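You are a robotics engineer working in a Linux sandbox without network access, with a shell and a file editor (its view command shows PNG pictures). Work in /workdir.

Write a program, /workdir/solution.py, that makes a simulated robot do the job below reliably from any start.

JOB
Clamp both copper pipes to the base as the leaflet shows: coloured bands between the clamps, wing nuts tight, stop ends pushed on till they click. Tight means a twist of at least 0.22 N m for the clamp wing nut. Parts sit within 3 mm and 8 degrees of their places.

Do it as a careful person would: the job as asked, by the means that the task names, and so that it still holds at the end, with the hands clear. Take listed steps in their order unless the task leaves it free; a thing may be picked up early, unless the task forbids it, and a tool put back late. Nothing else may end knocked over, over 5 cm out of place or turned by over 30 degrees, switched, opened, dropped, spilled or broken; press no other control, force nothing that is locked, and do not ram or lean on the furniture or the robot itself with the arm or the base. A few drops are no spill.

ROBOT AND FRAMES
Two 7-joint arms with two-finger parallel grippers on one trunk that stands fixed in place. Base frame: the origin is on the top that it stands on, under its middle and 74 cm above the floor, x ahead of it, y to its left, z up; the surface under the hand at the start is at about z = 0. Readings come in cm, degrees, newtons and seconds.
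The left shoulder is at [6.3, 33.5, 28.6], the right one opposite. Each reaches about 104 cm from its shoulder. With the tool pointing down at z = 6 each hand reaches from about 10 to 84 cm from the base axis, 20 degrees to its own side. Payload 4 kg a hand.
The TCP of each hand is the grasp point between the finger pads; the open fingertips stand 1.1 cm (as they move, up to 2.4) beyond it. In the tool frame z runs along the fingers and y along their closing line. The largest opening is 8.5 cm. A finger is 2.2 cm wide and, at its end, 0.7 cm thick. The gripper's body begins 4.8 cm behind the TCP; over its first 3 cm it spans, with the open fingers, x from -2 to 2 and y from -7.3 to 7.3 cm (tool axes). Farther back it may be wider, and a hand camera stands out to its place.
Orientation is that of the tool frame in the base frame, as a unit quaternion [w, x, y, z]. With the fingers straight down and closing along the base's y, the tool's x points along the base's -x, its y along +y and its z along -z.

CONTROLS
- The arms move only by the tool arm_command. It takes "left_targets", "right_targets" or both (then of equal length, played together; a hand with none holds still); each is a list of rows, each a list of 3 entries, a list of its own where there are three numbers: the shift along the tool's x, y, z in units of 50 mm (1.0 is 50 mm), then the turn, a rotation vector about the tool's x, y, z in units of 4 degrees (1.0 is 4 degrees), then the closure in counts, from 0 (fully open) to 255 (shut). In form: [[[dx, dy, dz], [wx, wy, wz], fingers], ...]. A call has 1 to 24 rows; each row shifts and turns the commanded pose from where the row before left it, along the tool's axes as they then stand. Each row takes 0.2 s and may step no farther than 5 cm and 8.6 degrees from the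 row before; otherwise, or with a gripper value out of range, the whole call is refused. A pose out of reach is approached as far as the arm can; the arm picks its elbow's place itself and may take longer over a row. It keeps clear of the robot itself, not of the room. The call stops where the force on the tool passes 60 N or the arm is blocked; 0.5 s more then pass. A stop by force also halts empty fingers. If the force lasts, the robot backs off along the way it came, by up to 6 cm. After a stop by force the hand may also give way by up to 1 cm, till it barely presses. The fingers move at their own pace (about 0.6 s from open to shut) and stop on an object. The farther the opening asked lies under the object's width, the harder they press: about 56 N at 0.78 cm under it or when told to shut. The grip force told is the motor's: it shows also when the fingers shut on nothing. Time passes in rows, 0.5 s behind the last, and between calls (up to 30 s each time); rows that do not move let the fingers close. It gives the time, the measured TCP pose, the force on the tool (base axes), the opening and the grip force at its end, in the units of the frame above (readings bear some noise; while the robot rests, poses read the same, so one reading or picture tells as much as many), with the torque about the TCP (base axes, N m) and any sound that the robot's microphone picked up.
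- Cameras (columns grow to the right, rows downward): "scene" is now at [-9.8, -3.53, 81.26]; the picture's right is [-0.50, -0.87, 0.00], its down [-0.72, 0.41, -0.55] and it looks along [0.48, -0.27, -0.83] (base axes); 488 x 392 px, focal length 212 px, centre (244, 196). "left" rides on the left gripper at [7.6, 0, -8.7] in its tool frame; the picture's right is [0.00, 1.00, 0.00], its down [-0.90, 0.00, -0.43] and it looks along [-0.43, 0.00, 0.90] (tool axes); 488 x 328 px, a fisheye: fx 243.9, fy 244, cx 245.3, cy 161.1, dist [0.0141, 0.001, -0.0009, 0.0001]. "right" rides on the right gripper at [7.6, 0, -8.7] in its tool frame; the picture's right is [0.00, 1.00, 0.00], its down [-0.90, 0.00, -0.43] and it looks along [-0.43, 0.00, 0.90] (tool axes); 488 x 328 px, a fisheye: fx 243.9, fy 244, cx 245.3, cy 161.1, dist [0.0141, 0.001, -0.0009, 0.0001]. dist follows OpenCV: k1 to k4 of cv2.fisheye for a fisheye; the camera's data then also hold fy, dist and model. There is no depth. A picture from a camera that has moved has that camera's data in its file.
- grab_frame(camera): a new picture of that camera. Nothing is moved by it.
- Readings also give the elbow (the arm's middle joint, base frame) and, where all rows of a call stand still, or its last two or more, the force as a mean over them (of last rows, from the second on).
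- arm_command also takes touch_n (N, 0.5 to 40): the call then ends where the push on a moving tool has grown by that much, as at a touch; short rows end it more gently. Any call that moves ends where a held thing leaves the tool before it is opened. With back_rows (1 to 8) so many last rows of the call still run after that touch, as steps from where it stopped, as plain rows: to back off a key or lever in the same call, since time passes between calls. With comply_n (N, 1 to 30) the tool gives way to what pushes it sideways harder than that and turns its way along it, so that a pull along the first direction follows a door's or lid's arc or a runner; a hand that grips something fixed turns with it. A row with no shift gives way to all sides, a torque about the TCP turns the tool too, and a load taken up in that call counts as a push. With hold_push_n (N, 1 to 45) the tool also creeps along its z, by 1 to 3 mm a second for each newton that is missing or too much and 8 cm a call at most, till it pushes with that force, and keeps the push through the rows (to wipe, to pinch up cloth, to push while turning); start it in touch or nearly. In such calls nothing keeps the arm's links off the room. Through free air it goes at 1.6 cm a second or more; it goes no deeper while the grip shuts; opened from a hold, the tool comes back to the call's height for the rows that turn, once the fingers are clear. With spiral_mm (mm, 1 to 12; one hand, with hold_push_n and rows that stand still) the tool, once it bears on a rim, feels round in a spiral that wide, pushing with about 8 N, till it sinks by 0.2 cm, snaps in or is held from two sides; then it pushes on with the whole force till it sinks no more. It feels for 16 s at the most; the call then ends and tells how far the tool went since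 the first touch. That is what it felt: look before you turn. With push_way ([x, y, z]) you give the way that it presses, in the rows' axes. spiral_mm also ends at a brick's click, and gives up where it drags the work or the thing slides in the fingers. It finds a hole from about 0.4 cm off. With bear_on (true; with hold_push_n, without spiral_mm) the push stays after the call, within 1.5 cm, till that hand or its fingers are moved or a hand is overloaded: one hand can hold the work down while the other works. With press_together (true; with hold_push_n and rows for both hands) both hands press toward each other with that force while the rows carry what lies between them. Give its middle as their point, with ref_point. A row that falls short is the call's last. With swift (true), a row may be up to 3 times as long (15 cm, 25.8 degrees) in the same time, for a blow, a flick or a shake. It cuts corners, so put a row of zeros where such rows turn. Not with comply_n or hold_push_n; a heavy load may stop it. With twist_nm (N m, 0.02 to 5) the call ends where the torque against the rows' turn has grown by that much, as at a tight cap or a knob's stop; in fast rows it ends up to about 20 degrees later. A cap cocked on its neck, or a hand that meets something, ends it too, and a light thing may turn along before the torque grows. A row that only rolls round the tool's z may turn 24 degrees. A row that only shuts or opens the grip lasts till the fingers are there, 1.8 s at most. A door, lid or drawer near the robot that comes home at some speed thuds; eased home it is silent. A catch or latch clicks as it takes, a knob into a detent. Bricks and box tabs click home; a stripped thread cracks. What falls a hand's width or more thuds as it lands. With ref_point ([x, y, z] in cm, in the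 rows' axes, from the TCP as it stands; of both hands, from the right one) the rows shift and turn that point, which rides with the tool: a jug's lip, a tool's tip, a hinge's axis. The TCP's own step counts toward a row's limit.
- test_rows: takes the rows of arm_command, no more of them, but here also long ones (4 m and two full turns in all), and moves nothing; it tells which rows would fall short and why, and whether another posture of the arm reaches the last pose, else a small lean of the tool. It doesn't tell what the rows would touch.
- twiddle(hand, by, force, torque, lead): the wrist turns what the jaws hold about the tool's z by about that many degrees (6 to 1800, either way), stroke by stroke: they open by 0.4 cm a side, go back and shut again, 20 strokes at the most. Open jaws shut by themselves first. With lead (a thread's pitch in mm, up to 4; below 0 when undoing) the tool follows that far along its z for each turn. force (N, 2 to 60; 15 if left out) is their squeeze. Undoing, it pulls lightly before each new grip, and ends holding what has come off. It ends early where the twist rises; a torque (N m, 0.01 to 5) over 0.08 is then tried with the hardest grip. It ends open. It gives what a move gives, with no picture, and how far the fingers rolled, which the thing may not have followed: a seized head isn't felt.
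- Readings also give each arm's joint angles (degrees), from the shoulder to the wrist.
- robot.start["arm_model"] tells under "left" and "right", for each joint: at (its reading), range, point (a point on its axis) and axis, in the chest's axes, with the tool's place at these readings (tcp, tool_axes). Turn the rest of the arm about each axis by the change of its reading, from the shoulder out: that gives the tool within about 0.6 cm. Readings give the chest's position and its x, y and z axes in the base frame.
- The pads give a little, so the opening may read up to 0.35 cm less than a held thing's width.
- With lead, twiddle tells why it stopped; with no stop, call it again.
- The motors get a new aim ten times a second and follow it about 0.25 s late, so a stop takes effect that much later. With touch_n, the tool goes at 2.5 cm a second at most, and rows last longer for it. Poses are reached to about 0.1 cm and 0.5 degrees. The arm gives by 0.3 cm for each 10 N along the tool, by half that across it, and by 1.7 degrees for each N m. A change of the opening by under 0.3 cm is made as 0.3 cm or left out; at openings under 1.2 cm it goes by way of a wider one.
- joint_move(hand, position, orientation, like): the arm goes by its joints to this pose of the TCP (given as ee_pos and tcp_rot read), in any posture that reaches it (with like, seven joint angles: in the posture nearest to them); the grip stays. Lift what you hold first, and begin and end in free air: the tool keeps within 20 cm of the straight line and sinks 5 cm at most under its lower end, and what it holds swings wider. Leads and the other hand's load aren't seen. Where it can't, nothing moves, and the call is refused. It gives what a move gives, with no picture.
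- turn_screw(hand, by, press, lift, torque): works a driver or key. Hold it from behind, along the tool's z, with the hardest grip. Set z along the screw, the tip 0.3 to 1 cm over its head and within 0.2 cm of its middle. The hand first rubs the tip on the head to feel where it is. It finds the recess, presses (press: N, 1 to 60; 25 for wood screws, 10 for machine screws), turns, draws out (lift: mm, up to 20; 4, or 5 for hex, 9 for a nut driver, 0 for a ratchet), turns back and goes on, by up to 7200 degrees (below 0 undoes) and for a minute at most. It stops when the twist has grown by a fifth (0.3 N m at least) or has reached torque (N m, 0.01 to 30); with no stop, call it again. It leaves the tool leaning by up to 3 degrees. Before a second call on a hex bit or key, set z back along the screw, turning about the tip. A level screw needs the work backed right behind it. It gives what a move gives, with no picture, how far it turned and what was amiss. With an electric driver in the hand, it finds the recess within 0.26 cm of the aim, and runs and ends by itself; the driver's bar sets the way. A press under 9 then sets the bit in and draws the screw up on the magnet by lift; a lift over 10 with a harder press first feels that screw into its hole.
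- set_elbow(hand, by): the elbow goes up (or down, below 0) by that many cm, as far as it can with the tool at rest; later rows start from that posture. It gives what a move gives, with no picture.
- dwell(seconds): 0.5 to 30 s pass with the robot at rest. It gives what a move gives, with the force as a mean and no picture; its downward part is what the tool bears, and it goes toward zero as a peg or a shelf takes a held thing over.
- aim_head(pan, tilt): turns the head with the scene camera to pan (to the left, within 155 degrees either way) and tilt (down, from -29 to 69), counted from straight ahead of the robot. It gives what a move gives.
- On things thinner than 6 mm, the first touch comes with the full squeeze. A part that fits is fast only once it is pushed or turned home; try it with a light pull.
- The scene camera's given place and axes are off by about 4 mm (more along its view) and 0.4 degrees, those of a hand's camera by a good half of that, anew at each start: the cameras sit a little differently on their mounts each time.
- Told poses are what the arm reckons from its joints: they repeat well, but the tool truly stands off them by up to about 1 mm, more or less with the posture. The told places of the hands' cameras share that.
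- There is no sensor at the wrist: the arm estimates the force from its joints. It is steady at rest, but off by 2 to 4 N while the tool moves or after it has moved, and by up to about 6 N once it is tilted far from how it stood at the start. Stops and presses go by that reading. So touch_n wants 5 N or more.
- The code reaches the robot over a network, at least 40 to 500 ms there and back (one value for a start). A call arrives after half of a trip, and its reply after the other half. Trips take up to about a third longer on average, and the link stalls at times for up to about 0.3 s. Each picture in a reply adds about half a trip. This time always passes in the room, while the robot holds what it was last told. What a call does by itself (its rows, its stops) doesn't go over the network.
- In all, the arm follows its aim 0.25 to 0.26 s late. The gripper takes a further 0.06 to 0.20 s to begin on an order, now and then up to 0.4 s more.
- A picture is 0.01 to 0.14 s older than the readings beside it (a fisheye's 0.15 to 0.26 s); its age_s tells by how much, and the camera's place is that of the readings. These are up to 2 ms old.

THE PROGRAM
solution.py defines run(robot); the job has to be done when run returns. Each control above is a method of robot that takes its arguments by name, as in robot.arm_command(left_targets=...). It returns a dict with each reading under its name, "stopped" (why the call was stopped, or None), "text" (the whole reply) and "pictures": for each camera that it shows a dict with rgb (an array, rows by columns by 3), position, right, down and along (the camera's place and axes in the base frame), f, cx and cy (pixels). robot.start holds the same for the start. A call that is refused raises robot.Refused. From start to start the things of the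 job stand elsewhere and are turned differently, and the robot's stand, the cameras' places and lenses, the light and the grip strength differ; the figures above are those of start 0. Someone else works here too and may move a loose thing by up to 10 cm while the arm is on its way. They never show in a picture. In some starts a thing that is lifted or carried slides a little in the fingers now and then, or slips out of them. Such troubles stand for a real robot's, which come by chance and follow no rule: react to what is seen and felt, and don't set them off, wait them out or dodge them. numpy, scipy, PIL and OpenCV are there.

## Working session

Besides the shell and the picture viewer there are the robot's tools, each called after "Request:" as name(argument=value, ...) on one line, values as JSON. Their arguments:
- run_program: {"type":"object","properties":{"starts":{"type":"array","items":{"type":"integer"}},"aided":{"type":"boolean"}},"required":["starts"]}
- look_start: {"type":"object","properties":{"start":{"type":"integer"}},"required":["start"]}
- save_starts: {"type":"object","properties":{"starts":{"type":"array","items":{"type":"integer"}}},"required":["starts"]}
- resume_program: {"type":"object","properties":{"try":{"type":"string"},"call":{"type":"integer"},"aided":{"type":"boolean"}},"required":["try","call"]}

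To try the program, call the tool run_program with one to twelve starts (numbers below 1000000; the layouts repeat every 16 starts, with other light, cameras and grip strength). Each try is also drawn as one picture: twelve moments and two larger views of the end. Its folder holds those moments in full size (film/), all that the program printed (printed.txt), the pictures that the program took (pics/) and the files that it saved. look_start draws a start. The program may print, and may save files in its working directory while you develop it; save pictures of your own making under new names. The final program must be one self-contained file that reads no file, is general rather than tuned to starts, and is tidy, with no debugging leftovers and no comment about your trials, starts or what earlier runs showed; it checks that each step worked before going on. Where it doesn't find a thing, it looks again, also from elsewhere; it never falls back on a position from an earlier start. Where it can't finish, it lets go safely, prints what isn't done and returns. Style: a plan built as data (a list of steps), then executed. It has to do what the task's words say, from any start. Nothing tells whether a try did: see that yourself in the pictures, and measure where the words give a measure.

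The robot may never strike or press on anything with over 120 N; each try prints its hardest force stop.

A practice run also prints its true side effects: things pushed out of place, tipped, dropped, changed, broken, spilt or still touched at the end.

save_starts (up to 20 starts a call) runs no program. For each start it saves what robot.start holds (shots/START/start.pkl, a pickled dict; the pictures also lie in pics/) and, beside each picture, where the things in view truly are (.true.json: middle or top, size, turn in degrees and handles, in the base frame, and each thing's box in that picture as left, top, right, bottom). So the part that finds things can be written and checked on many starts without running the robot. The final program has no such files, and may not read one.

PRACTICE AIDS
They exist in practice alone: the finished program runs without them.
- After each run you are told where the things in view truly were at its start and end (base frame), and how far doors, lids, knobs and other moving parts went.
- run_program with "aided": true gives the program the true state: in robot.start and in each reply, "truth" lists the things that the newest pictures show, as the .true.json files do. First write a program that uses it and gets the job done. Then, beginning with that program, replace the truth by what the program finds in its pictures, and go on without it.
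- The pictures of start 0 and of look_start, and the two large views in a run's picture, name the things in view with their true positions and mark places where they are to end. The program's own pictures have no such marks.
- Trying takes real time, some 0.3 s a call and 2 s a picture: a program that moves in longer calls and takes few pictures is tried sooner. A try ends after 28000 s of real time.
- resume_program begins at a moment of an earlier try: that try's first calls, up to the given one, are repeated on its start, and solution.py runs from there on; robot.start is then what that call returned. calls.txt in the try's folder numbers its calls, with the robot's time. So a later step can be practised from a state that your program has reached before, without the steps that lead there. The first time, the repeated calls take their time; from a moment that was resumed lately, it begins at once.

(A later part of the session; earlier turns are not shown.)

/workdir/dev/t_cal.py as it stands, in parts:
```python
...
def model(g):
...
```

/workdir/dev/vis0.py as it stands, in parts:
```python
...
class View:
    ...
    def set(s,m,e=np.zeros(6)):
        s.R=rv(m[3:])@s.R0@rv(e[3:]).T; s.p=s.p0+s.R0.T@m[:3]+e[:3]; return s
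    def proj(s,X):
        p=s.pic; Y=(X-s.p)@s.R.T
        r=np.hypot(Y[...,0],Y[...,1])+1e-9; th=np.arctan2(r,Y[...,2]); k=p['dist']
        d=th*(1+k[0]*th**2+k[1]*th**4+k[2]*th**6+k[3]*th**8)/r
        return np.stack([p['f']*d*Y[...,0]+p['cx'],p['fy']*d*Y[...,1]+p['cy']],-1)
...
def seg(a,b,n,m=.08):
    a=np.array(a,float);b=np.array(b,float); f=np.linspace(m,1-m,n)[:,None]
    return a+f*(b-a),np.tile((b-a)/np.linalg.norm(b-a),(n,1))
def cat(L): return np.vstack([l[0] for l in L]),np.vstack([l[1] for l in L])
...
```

View /workdir/v/a.png

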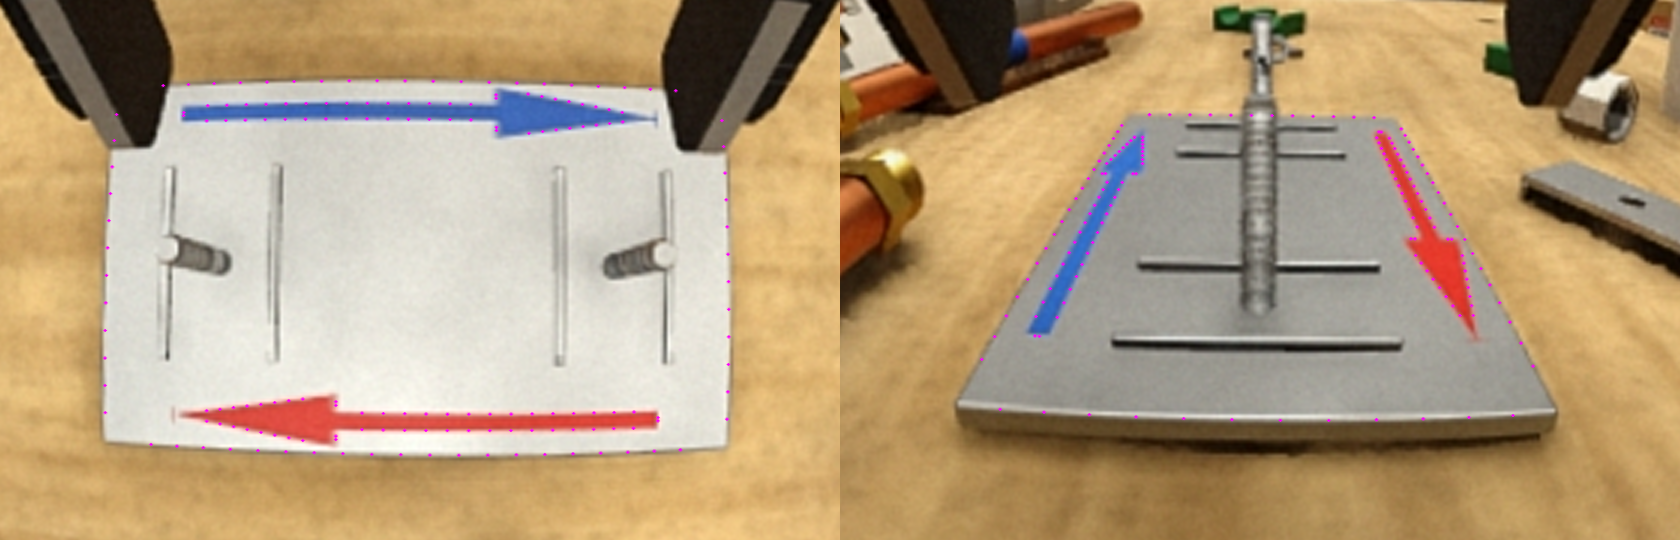

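```bash
cd /workdir; cat > dev/t_fin.py <<'E'
import sys; sys.path.insert(0,'dev')
from vis0 import *
import re
L=pickle.load(open('runs/004_start0/log.pkl','rb')); x=np.load('dev/cal0.npy')
def tool(txt,h='left'):
    p=np.array(eval(re.search(h+r'_ee_pos: (.*)',txt).group(1))); q=eval(re.search(h+r'_tcp_rot: (.*)',txt).group(1))
    return p,Rot.from_quat([q[1],q[2],q[3],q[0]]).as_matrix()
for l in L:
    v=View(l[2]); p,R=tool(l[3]); print(np.round(R.T@(v.p0-p),3),np.round((v.R0@R)[2],4),np.round((v.R0@R)[0],4))
ims=[]
for i,(o,z) in ((13,(4.26,1.1)),(0,(2.26,2.18)),(1,(0,2.42))):
    v=View(L[i][2]).set(x[8:14]); p,R=tool(L[i][3]); S=[]
    for s in (1,-1):
        S+=[seg([-1.1,s*o,z],[1.1,s*o,z],8,0),seg([1.1,s*o,z],[1.1,s*(o+.7),z],4,0),seg([1.1,s*o,z],[1.1,s*o,z-3.75],10,0),seg([-1.1,s*o,z],[-1.1,s*o,z-3.75],10,0),seg([1.1,s*(o+.7),z],[1.1,s*(o+.7),z-3.75],10,0)]
    X,T=cat(S); X=X@R.T+p
    v.pic=dict(v.pic); v.pic['rgb']=(255*(v.pic['rgb']/255.)**.55).astype(np.uint8)
    uv=v.proj(X); im=cv2.resize(v.pic['rgb'][...,::-1],None,fx=4,fy=4,interpolation=cv2.INTER_CUBIC)
    for q in (uv+.5)*4-.5: cv2.circle(im,(int(q[0]*16),int(q[1]*16)),24,(255,0,255),-1,cv2.LINE_AA,4)
    ims.append(im[::-1,::-1][:600])
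cv2.imwrite('v/a.png',np.vstack([ims[0],np.hstack([ims[1][:,488:-488],ims[2][:,488:-488]])]))
E
python3 dev/t_fin.py | head -8
```

```text
[ 7.48  0.02 -8.74] [-0.431  -0.001   0.9024] [0.     1.     0.0011]
[ 7.48  0.01 -8.74] [-4.309e-01 -8.000e-04  9.024e-01] [2.e-04 1.e+00 1.e-03]
[ 7.48  0.02 -8.74] [-4.309e-01 -8.000e-04  9.024e-01] [2.e-04 1.e+00 9.e-04]
[ 7.48   0.035 -8.7  ] [-0.4306 -0.0024  0.9026] [-1.0e-04  1.0e+00  2.6e-03]
[ 7.564 -0.215 -8.807] [-0.4292  0.0014  0.9032] [ 2.2e-03  1.0e+00 -4.0e-04]
[ 7.598 -0.113 -8.776] [-4.289e-01  3.000e-04  9.034e-01] [ 5.e-04  1.e+00 -1.e-04]
[ 7.662 -0.012 -8.785] [-0.429  -0.0011  0.9033] [-1.4e-03  1.0e+00  6.0e-04]
[ 7.631  0.125 -8.776] [-4.306e-01 -8.000e-04  9.025e-01] [-2.2e-03  1.0e+00 -2.0e-04]
```

View /workdir/v/a.png

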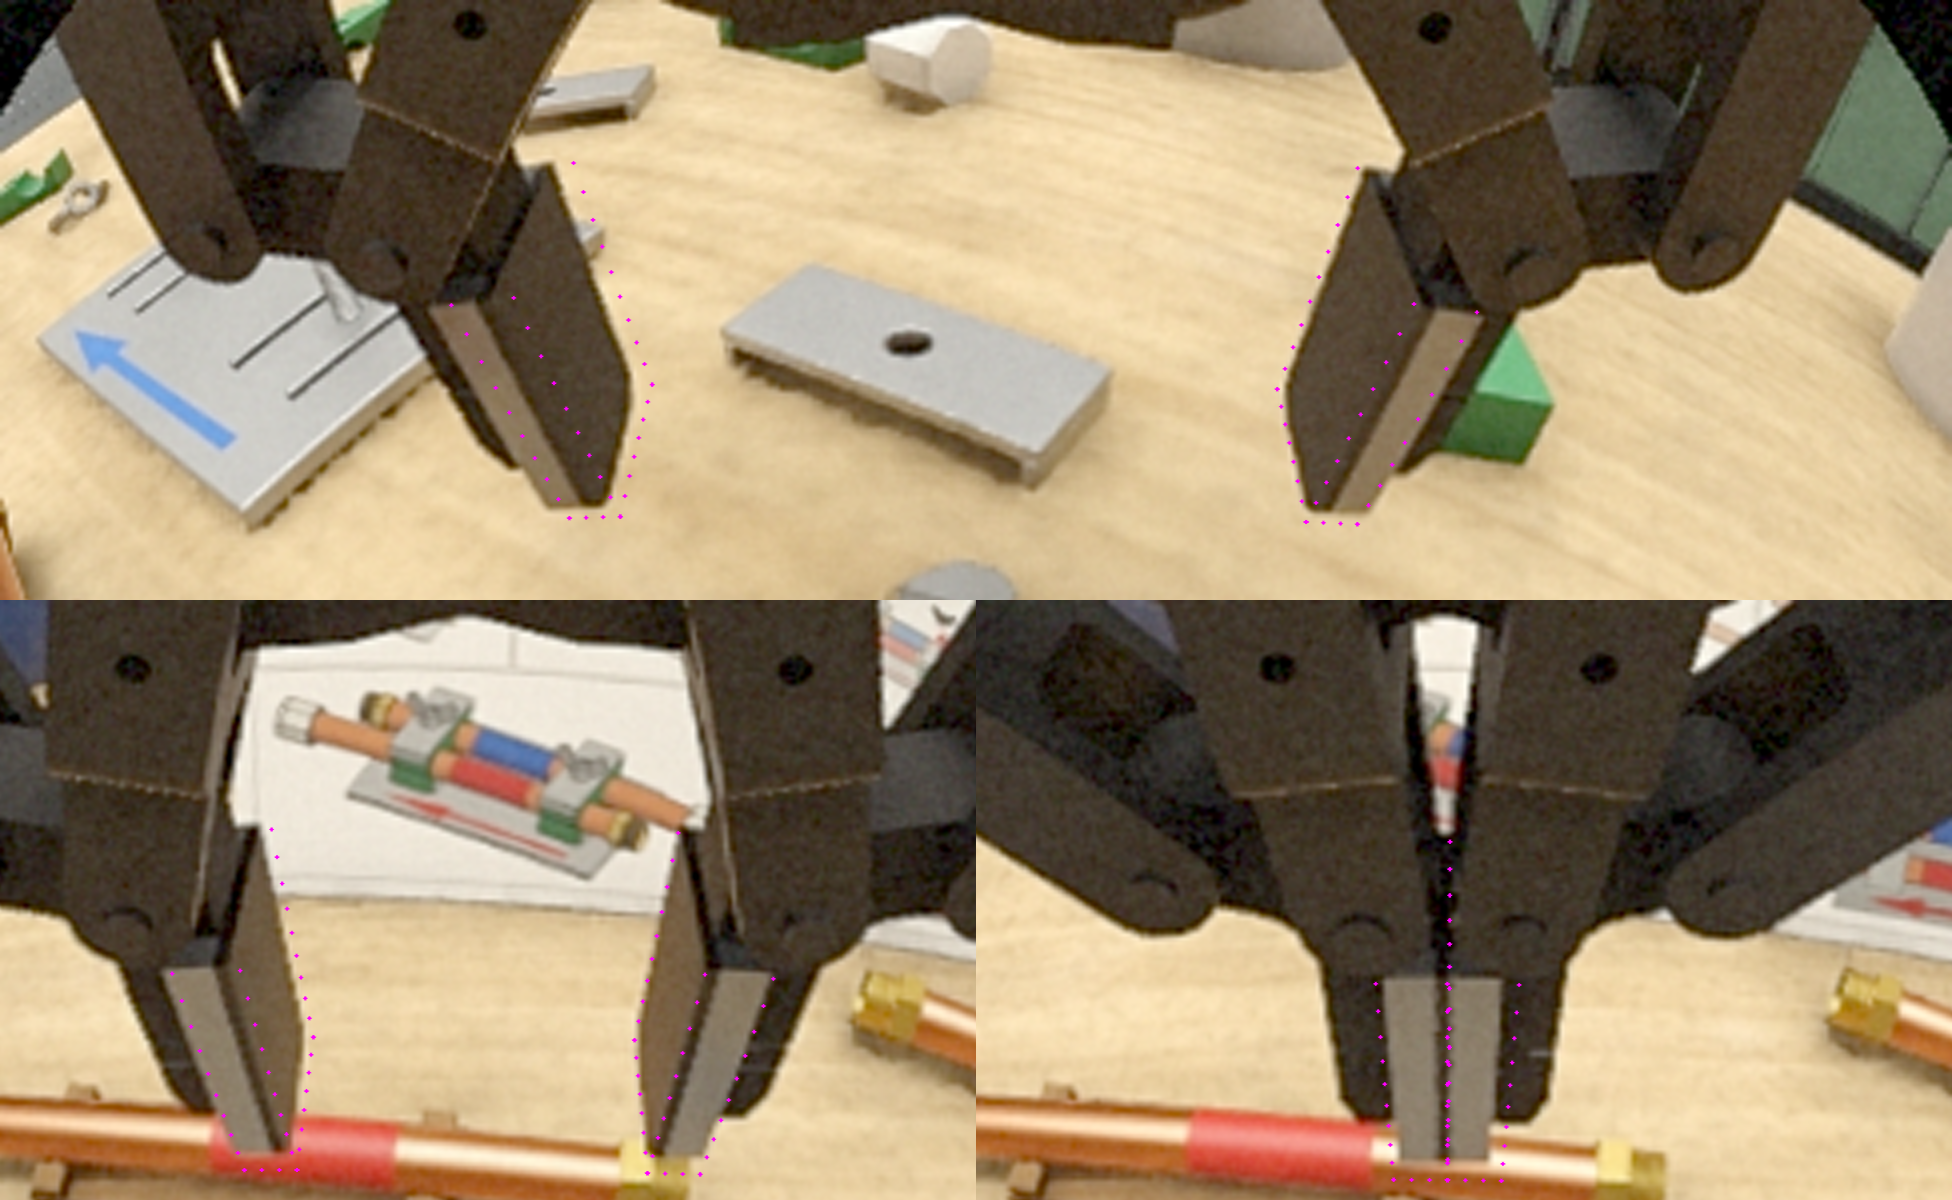

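```bash
cd /workdir; cat > dev/t_rect2.py <<'E'
import sys; sys.path.insert(0,'dev')
from vis0 import *
L=pickle.load(open('runs/004_start0/log.pkl','rb')); L3=pickle.load(open('runs/003_start0/log.pkl','rb')); x=np.load('dev/cal0.npy')
def rect(v,o,a,b,na,nb,s,step=.5):
    A,B=np.meshgrid((np.arange(int(2*na*s))+.5)/s-na,(np.arange(int(2*nb*s))+.5)/s-nb)
    uv=v.proj(np.array(o)+A[...,None]*np.array(a)+B[...,None]*np.array(b)).astype(np.float32)
    im=cv2.remap(v.pic['rgb'],uv[...,0],uv[...,1],cv2.INTER_CUBIC)[...,::-1].copy()
    for i in np.arange(-int(na),na,step):
        for j in np.arange(-int(nb),nb,step):
            cv2.circle(im,(int((i+na)*s),int((j+nb)*s)),(2 if i%1==0 and j%1==0 else 1) if i and j else 3,(255,0,255),-1)
    return im
def V(l): return View(l[2]).set(x[8:14])
def az(d): return np.array([np.cos(np.radians(d)),np.sin(np.radians(d)),0])
if __name__=='__main__':
    u=az(-60); ax=-.92*u+np.array([0,0,-.39]); Z=np.array([0,0,1.])
    r1=[rect(V(l),[34.5,6.7,.6],az(-150),-ax,3.2,2.1,100) for l in (L3[15],L[16],L[12])]
    r2=[rect(V(L[20]),np.array([12.1,-13.3,.9])+1.5*az(170),az(260),-Z,4,2.1,80),rect(V(L[19]),[12.1,-13.3,1.8],az(260),az(170),4,2.1,80),rect(V(L[21]),np.array([14.6,-5.9,1.5])+1.4*az(73),az(163),-Z,4,2.1,80)]
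    r3=[rect(V(L[20]),[14.6,-5.9,1.5],az(73),az(163),4,2.1,80),rect(V(L[19]),np.array([14.6,-5.9,1.5])-1.4*az(73),az(163),-Z,4,2.1,80),rect(V(L3[16]),np.array([28.6,2.2,.5])-1.5*az(-2),az(268),-Z,4,2.1,80)]
    r4=[rect(V(L[25]),[45.6,-2.4,1.9],az(-96),az(174),16,2.5,60,1)]
    cv2.imwrite('v/a.png',np.vstack([np.hstack(r) for r in (r1,r2,r3,r4)]))
E
python3 dev/t_rect2.py
```

```text
(no output)
```

View /workdir/v/a.png

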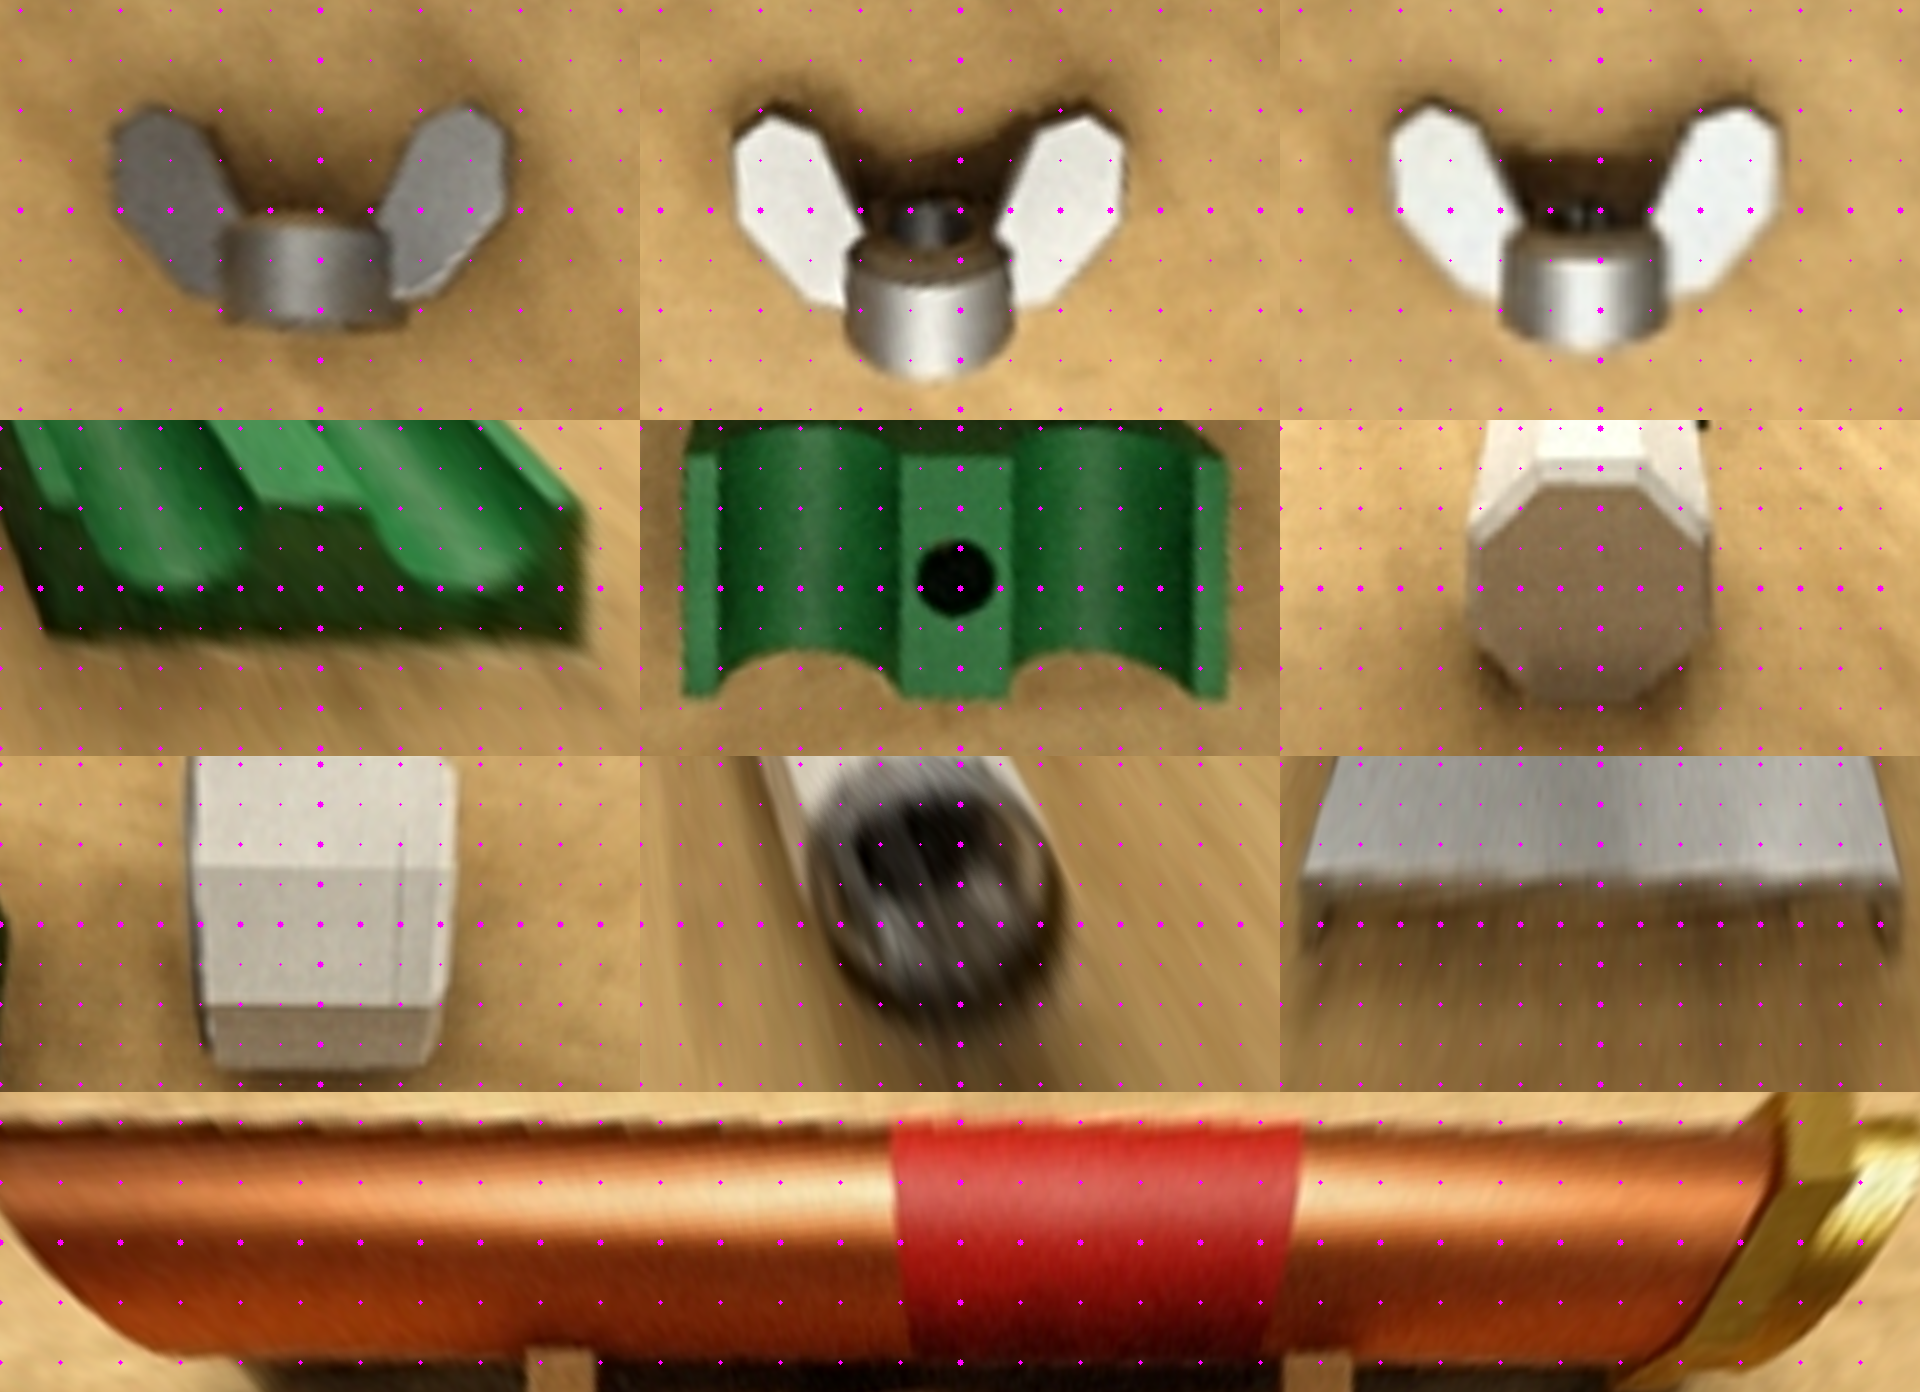

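```bash
cd /workdir; cat > dev/k0.py <<'E'
import numpy as np, cv2, pickle, time
from scipy.spatial.transform import Rotation

X, Y, Z = np.eye(3)
DOWN = np.diag([-1.0, 1.0, -1.0])
def unit(v):
    v = np.asarray(v, float)
    return v / (np.linalg.norm(v, axis=-1, keepdims=True) + 1e-12)
def turn(vector):
    return Rotation.from_rotvec(np.radians(vector)).as_matrix()
def turn_of(matrix):
    return np.degrees(Rotation.from_matrix(matrix).as_rotvec())
def pose(position=(0, 0, 0), rotation=np.eye(3)):
    T = np.eye(4); T[:3, :3] = rotation; T[:3, 3] = position
    return T
def shifted(T, offset):
    return pose(offset) @ T
def wrap(a, period=360.0):
    return (a + period / 2) % period - period / 2

class Chain:
    def __init__(self, model, chest):
        self.zero = np.array(model['at'], float)
        self.low, self.high = np.array(model['range'], float).T
        self.points = np.array(model['point']) + chest
        self.axes = unit(model['axis'])
        self.tool = pose(np.array(model['tcp']) + chest, Rotation.from_matrix(np.array(model['tool_axes']).T).as_matrix())
        self.skew = np.array([np.cross(np.eye(3), a) for a in self.axes])
        self.wrist = np.linalg.norm(self.tool[:3, 3] - self.points[5])
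    def forward(self, q):
        q = np.radians(np.atleast_2d(q) - self.zero)
        n = len(q)
        R, t = np.tile(np.eye(3), (n, 1, 1)), np.zeros((n, 3))
        points, axes = np.empty((n, 7, 3)), np.empty((n, 7, 3))
        for i, K in enumerate(self.skew):
            points[:, i], axes[:, i] = R @ self.points[i] + t, R @ self.axes[i]
            R = R @ (np.eye(3) + np.sin(q[:, i, None, None]) * K + (1 - np.cos(q[:, i, None, None])) * (K @ K))
            t = points[:, i] - R @ self.points[i]
        T = np.tile(np.eye(4), (n, 1, 1))
        T[:, :3, :3], T[:, :3, 3] = R @ self.tool[:3, :3], R @ self.tool[:3, 3] + t
        return points, axes, T
    def solve(self, goals, q, hold=0.0, rounds=20):
        q = np.array(q, float)
        goals = np.broadcast_to(goals, (len(q), 4, 4))
        weight = np.ones(7); weight[2] = 1 - hold
        for _ in range(rounds + 1):
            points, axes, T = self.forward(q)
            error = np.hstack([(goals[:, :3, 3] - T[:, :3, 3]) / 30, Rotation.from_matrix(goals[:, :3, :3] @ T[:, :3, :3].transpose(0, 2, 1)).as_rotvec()])
            size = np.linalg.norm(error, axis=1)
            if _ == rounds or size.max() < 1e-4:
                break
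            J = np.concatenate([np.cross(axes, T[:, None, :3, 3] - points) / 30, axes], 2)
            Jw = J * weight[:, None]
            A = J.transpose(0, 2, 1) @ Jw + (1e-5 + 0.05 * size ** 2)[:, None, None] * np.eye(6)
            q += np.degrees((Jw @ np.linalg.solve(A, error[..., None]))[..., 0])
        return q, size < 2e-3
    def postures(self, goal, swings=(0, -35, 35)):
        wrist = goal[:3, 3] - self.wrist * goal[:3, 2] - self.points[1]
        side = np.sign(self.axes[0][2])
        heading = side * np.degrees(np.arctan2(wrist[1], wrist[0]))
        q = np.array([[heading + s / 2, 35, s, 100, j5, 50, 0] for s in swings for j5 in (-60, 60)], float)
        T = self.forward(q)[2]
        spin = np.sign(self.axes[6] @ self.tool[:3, 2])
        M = T[:, :3, :3].transpose(0, 2, 1) @ goal[:3, :3]
        q[:, 6] = spin * np.degrees(np.arctan2(M[:, 1, 0] - M[:, 0, 1], M[:, 0, 0] + M[:, 1, 1]))
        q, ok = self.solve(goal, q, hold=0.98, rounds=30)
        q = q[ok]
        flipped = q * [1, 1, 1, 1, 1, -1, 1] + [0, 0, 0, 0, 180, 0, 180]
        q = wrap(np.vstack([q, flipped]))
        return q[self.margin(q) > 0]
    def margin(self, q):
        return np.minimum(q - self.low, self.high - q).min(-1)

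class Bot:
    def __init__(s, robot):
        s.r = robot; s.last = robot.start; s.g = {'left': 0, 'right': 0}; s.log = []
        s.ch = {h: Chain(robot.start['arm_model'][h], np.array(robot.start['chest position'])) for h in s.g} if 'arm_model' in robot.start else None
        s.aim = {h: s.pose(h) for h in s.g}
    def pose(s, h):
        w, x, y, z = s.last[h + '_tcp_rot']
        return pose(s.last[h + '_ee_pos'], Rotation.from_quat([x, y, z, w]).as_matrix())
    def q(s, h): return np.array(s.last[h + '_joint angles'])
    def call(s, name, **k):
        s.last = getattr(s.r, name)(**k)
        return s.last
    def say(s, h, tag='', T=None):
        P = s.pose(h); r = s.last
        e = '' if T is None else ('err', np.round(P[:3, 3] - T[:3, 3], 2).tolist(), round(np.linalg.norm(turn_of(P[:3, :3].T @ T[:3, :3])), 1))
        extra = [l for l in r['text'].split('\n') if not l.startswith(('left', 'right', 't:', 'chest', 'head'))]
        print(tag, h[0], r['t'], r[h + '_ee_pos'], *e, 'F', r[h + '_wrist_force'], r[h + '_ft_torque'], 'o', r[h + '_opening'], r[h + '_grasp_force'], np.round(s.q(h)).astype(int).tolist(), extra or '')
    def move(s, h, T, g=None, step=4.0, ang=8.0, still=0, tag='mv', **k):
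        if g is not None: s.g[h] = g
        A = s.aim[h]; d = T[:3, 3] - A[:3, 3]; w = turn_of(A[:3, :3].T @ T[:3, :3])
        n = int(max(1, np.ceil(np.linalg.norm(d) / step), np.ceil(np.linalg.norm(w) / ang)))
        rows = [[((A[:3, :3] @ turn(w * i / n)).T @ d / n / 5).tolist(), (w / n / 4).tolist(), int(s.g[h])] for i in range(n)]
        rows += [[[0, 0, 0], [0, 0, 0], int(s.g[h])]] * still
        s.aim[h] = T
        for i in range(0, len(rows), 24):
            s.call('arm_command', **{h + '_targets': rows[i:i + 24]}, **k)
            if s.last['stopped']: s.aim[h] = s.pose(h); break
        if tag: s.say(h, tag, T)
        return s.last
    def grip(s, h, g):
        s.g[h] = g
        s.call('arm_command', **{h + '_targets': [[[0, 0, 0], [0, 0, 0], int(g)]]}); s.say(h, 'grip')
    def jump(s, h, T, q=None):
        c = s.ch[h]
        if q is None:
            Q = c.postures(T); q = Q[np.argmin(np.abs(Q[:, 2]) + np.abs(Q[:, 4]) * .5 + 3 * np.maximum(0, 25 - c.margin(Q)))]
        x, y, z, w = Rotation.from_matrix(T[:3, :3]).as_quat()
        s.call('joint_move', hand=h, position=T[:3, 3].tolist(), orientation=[w, x, y, z], like=[float(v) for v in q])
        s.aim[h] = T; s.say(h, 'jump' + str(np.round(q).astype(int).tolist()), T)
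    def exact(s, h, T, n=4):
        for i in range(n):
            s.move(h, s.aim[h] if i else T, still=2, tag='') if i == 0 else None
            P = s.pose(h); e = T[:3, 3] - P[:3, 3]
            if np.linalg.norm(e) < .05: break
            s.move(h, shifted(s.aim[h], e * .8), still=2, tag='')
        s.say(h, 'exact%d' % i, T)
    def grab(s, cam, tag='', wait=.8):
        if wait: s.call('dwell', seconds=wait)
        r = s.r.grab_frame(camera=cam)
        s.log.append((tag, cam, r['pictures'][cam], s.last['text'], r.get('truth')))
        return r
    def save(s):
        pickle.dump(s.log, open('log.pkl', 'wb'))
def truth(r, name):
    return [(t['centre'], t['yaw'], t['tilt']) for t in r.get('truth') or [] if name in t['name']]
def az(d): return np.array([np.cos(np.radians(d)), np.sin(np.radians(d)), 0])
E
cat > dev/e3.py <<'E'
def run(robot):
    b = Bot(robot)
    ly, ry = robot.start['left_ee_pos'][1], robot.start['right_ee_pos'][1]
    park = {'left': pose([25, 62, 30], DOWN), 'right': pose([25, -62, 30], DOWN)}
    for h in ('left', 'right'):
        T = b.pose(h); b.move(h, pose([38, T[1, 3], 32], DOWN)); b.jump(h, park[h])
    r = robot.grab_frame(camera='scene'); base = truth(r, 'base') or truth(robot.start, 'base') or [([33, -18, 0],)]
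    bx, by = base[0][0][:2]
    for h in ('left', 'right'):
        c = b.ch[h]
        b.jump(h, pose([bx, by, 25], DOWN)); b.grab(h, 'hi')
        b.move(h, pose([bx, by, 12], DOWN)); b.grab(h, 'lo', 0); b.grab(h, 'lo')
        q = b.q(h)
        for j7 in (np.sign(q[6]) * np.array([160, 70, -20, -110])):
            q[6] = j7; T = c.forward(q)[2][0]
            b.jump(h, T, q); b.grab(h, 'roll')
        b.grip(h, 128); b.grab(h, 'half'); b.grip(h, 225); b.grab(h, 'shut'); b.grip(h, 0)
        b.jump(h, pose([bx, by, 25], DOWN))
        b.jump(h, park[h])
    b.save()
E
cat dev/k0.py dev/e3.py > solution.py
python3 - <<'E'
import pickle,time,sys
sys.path.insert(0,'dev')
from k0 import *
st=pickle.load(open('shots/0/start.pkl','rb')); s5=pickle.load(open('shots/5/start.pkl','rb'))
for h in('left','right'):
    c=Chain(st['arm_model'][h],np.array(st['chest position']))
    print(np.round(c.forward(s5[h+'_joint angles'])[2][0],3),s5[h+'_ee_pos'])
    t=time.time();print(np.round(c.postures(pose([33,22,8],DOWN))),time.time()-t)
E
```

```text
[[-1.0000e+00  1.0000e-03 -1.0000e-03  4.0352e+01]
 [ 1.0000e-03  1.0000e+00 -1.0000e-03  3.6408e+01]
 [ 1.0000e-03 -1.0000e-03 -1.0000e+00  3.0923e+01]
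 [ 0.0000e+00  0.0000e+00  0.0000e+00  1.0000e+00]] [40.32, 36.4, 30.91]
[[  23.   22.    1.  133.   -1.   25.  159.]
 [  21.   22.   -1.  133.    1.   25.  157.]
 [  -3.   26.  -33.  132.   30.   29.  126.]
 [  -5.   27.  -36.  132.   33.   29.  124.]
 [  49.   25.   36.  134.  -30.   29. -169.]
 [  47.   24.   33.  134.  -28.   28. -172.]
 [  -3.   26.  -33.  132. -150.  -29.  -54.]
 [  -5.   27.  -36.  132. -147.  -29.  -56.]
 [  49.   25.   36.  134.  150.  -29.   11.]
 [  47.   24.   33.  134.  152.  -28.    8.]] 0.0024213790893554688
[[-1.0000e+00  2.0000e-03  1.0000e-03  3.7608e+01]
 [ 2.0000e-03  1.0000e+00  1.0000e-03 -1.4450e+00]
 [-1.0000e-03  1.0000e-03 -1.0000e+00  3.2828e+01]
 [ 0.0000e+00  0.0000e+00  0.0000e+00  1.0000e+00]] [37.58, -1.43, 32.85]
[[  64.   53.    1.   65.   -1.   62.  117.]
 [  63.   53.   -1.   65.    1.   62.  116.]
 [  50.   57.  -32.   65.   29.   66.   99.]
 [  48.   58.  -35.   64.   32.   67.   97.]
 [  80.   56.   35.   66.  -32.   67.  136.]
 [  78.   56.   32.   66.  -29.   66.  134.]
 [  50.   57.  -32.   65. -151.  -66.  -81.]
 [  48.   58.  -35.   64. -148.  -67.  -83.]
 [  80.   56.   35.   66.  148.  -67.  -44.]
 [  78.   56.   32.   66.  151.  -66.  -46.]] 0.0019328594207763672
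```

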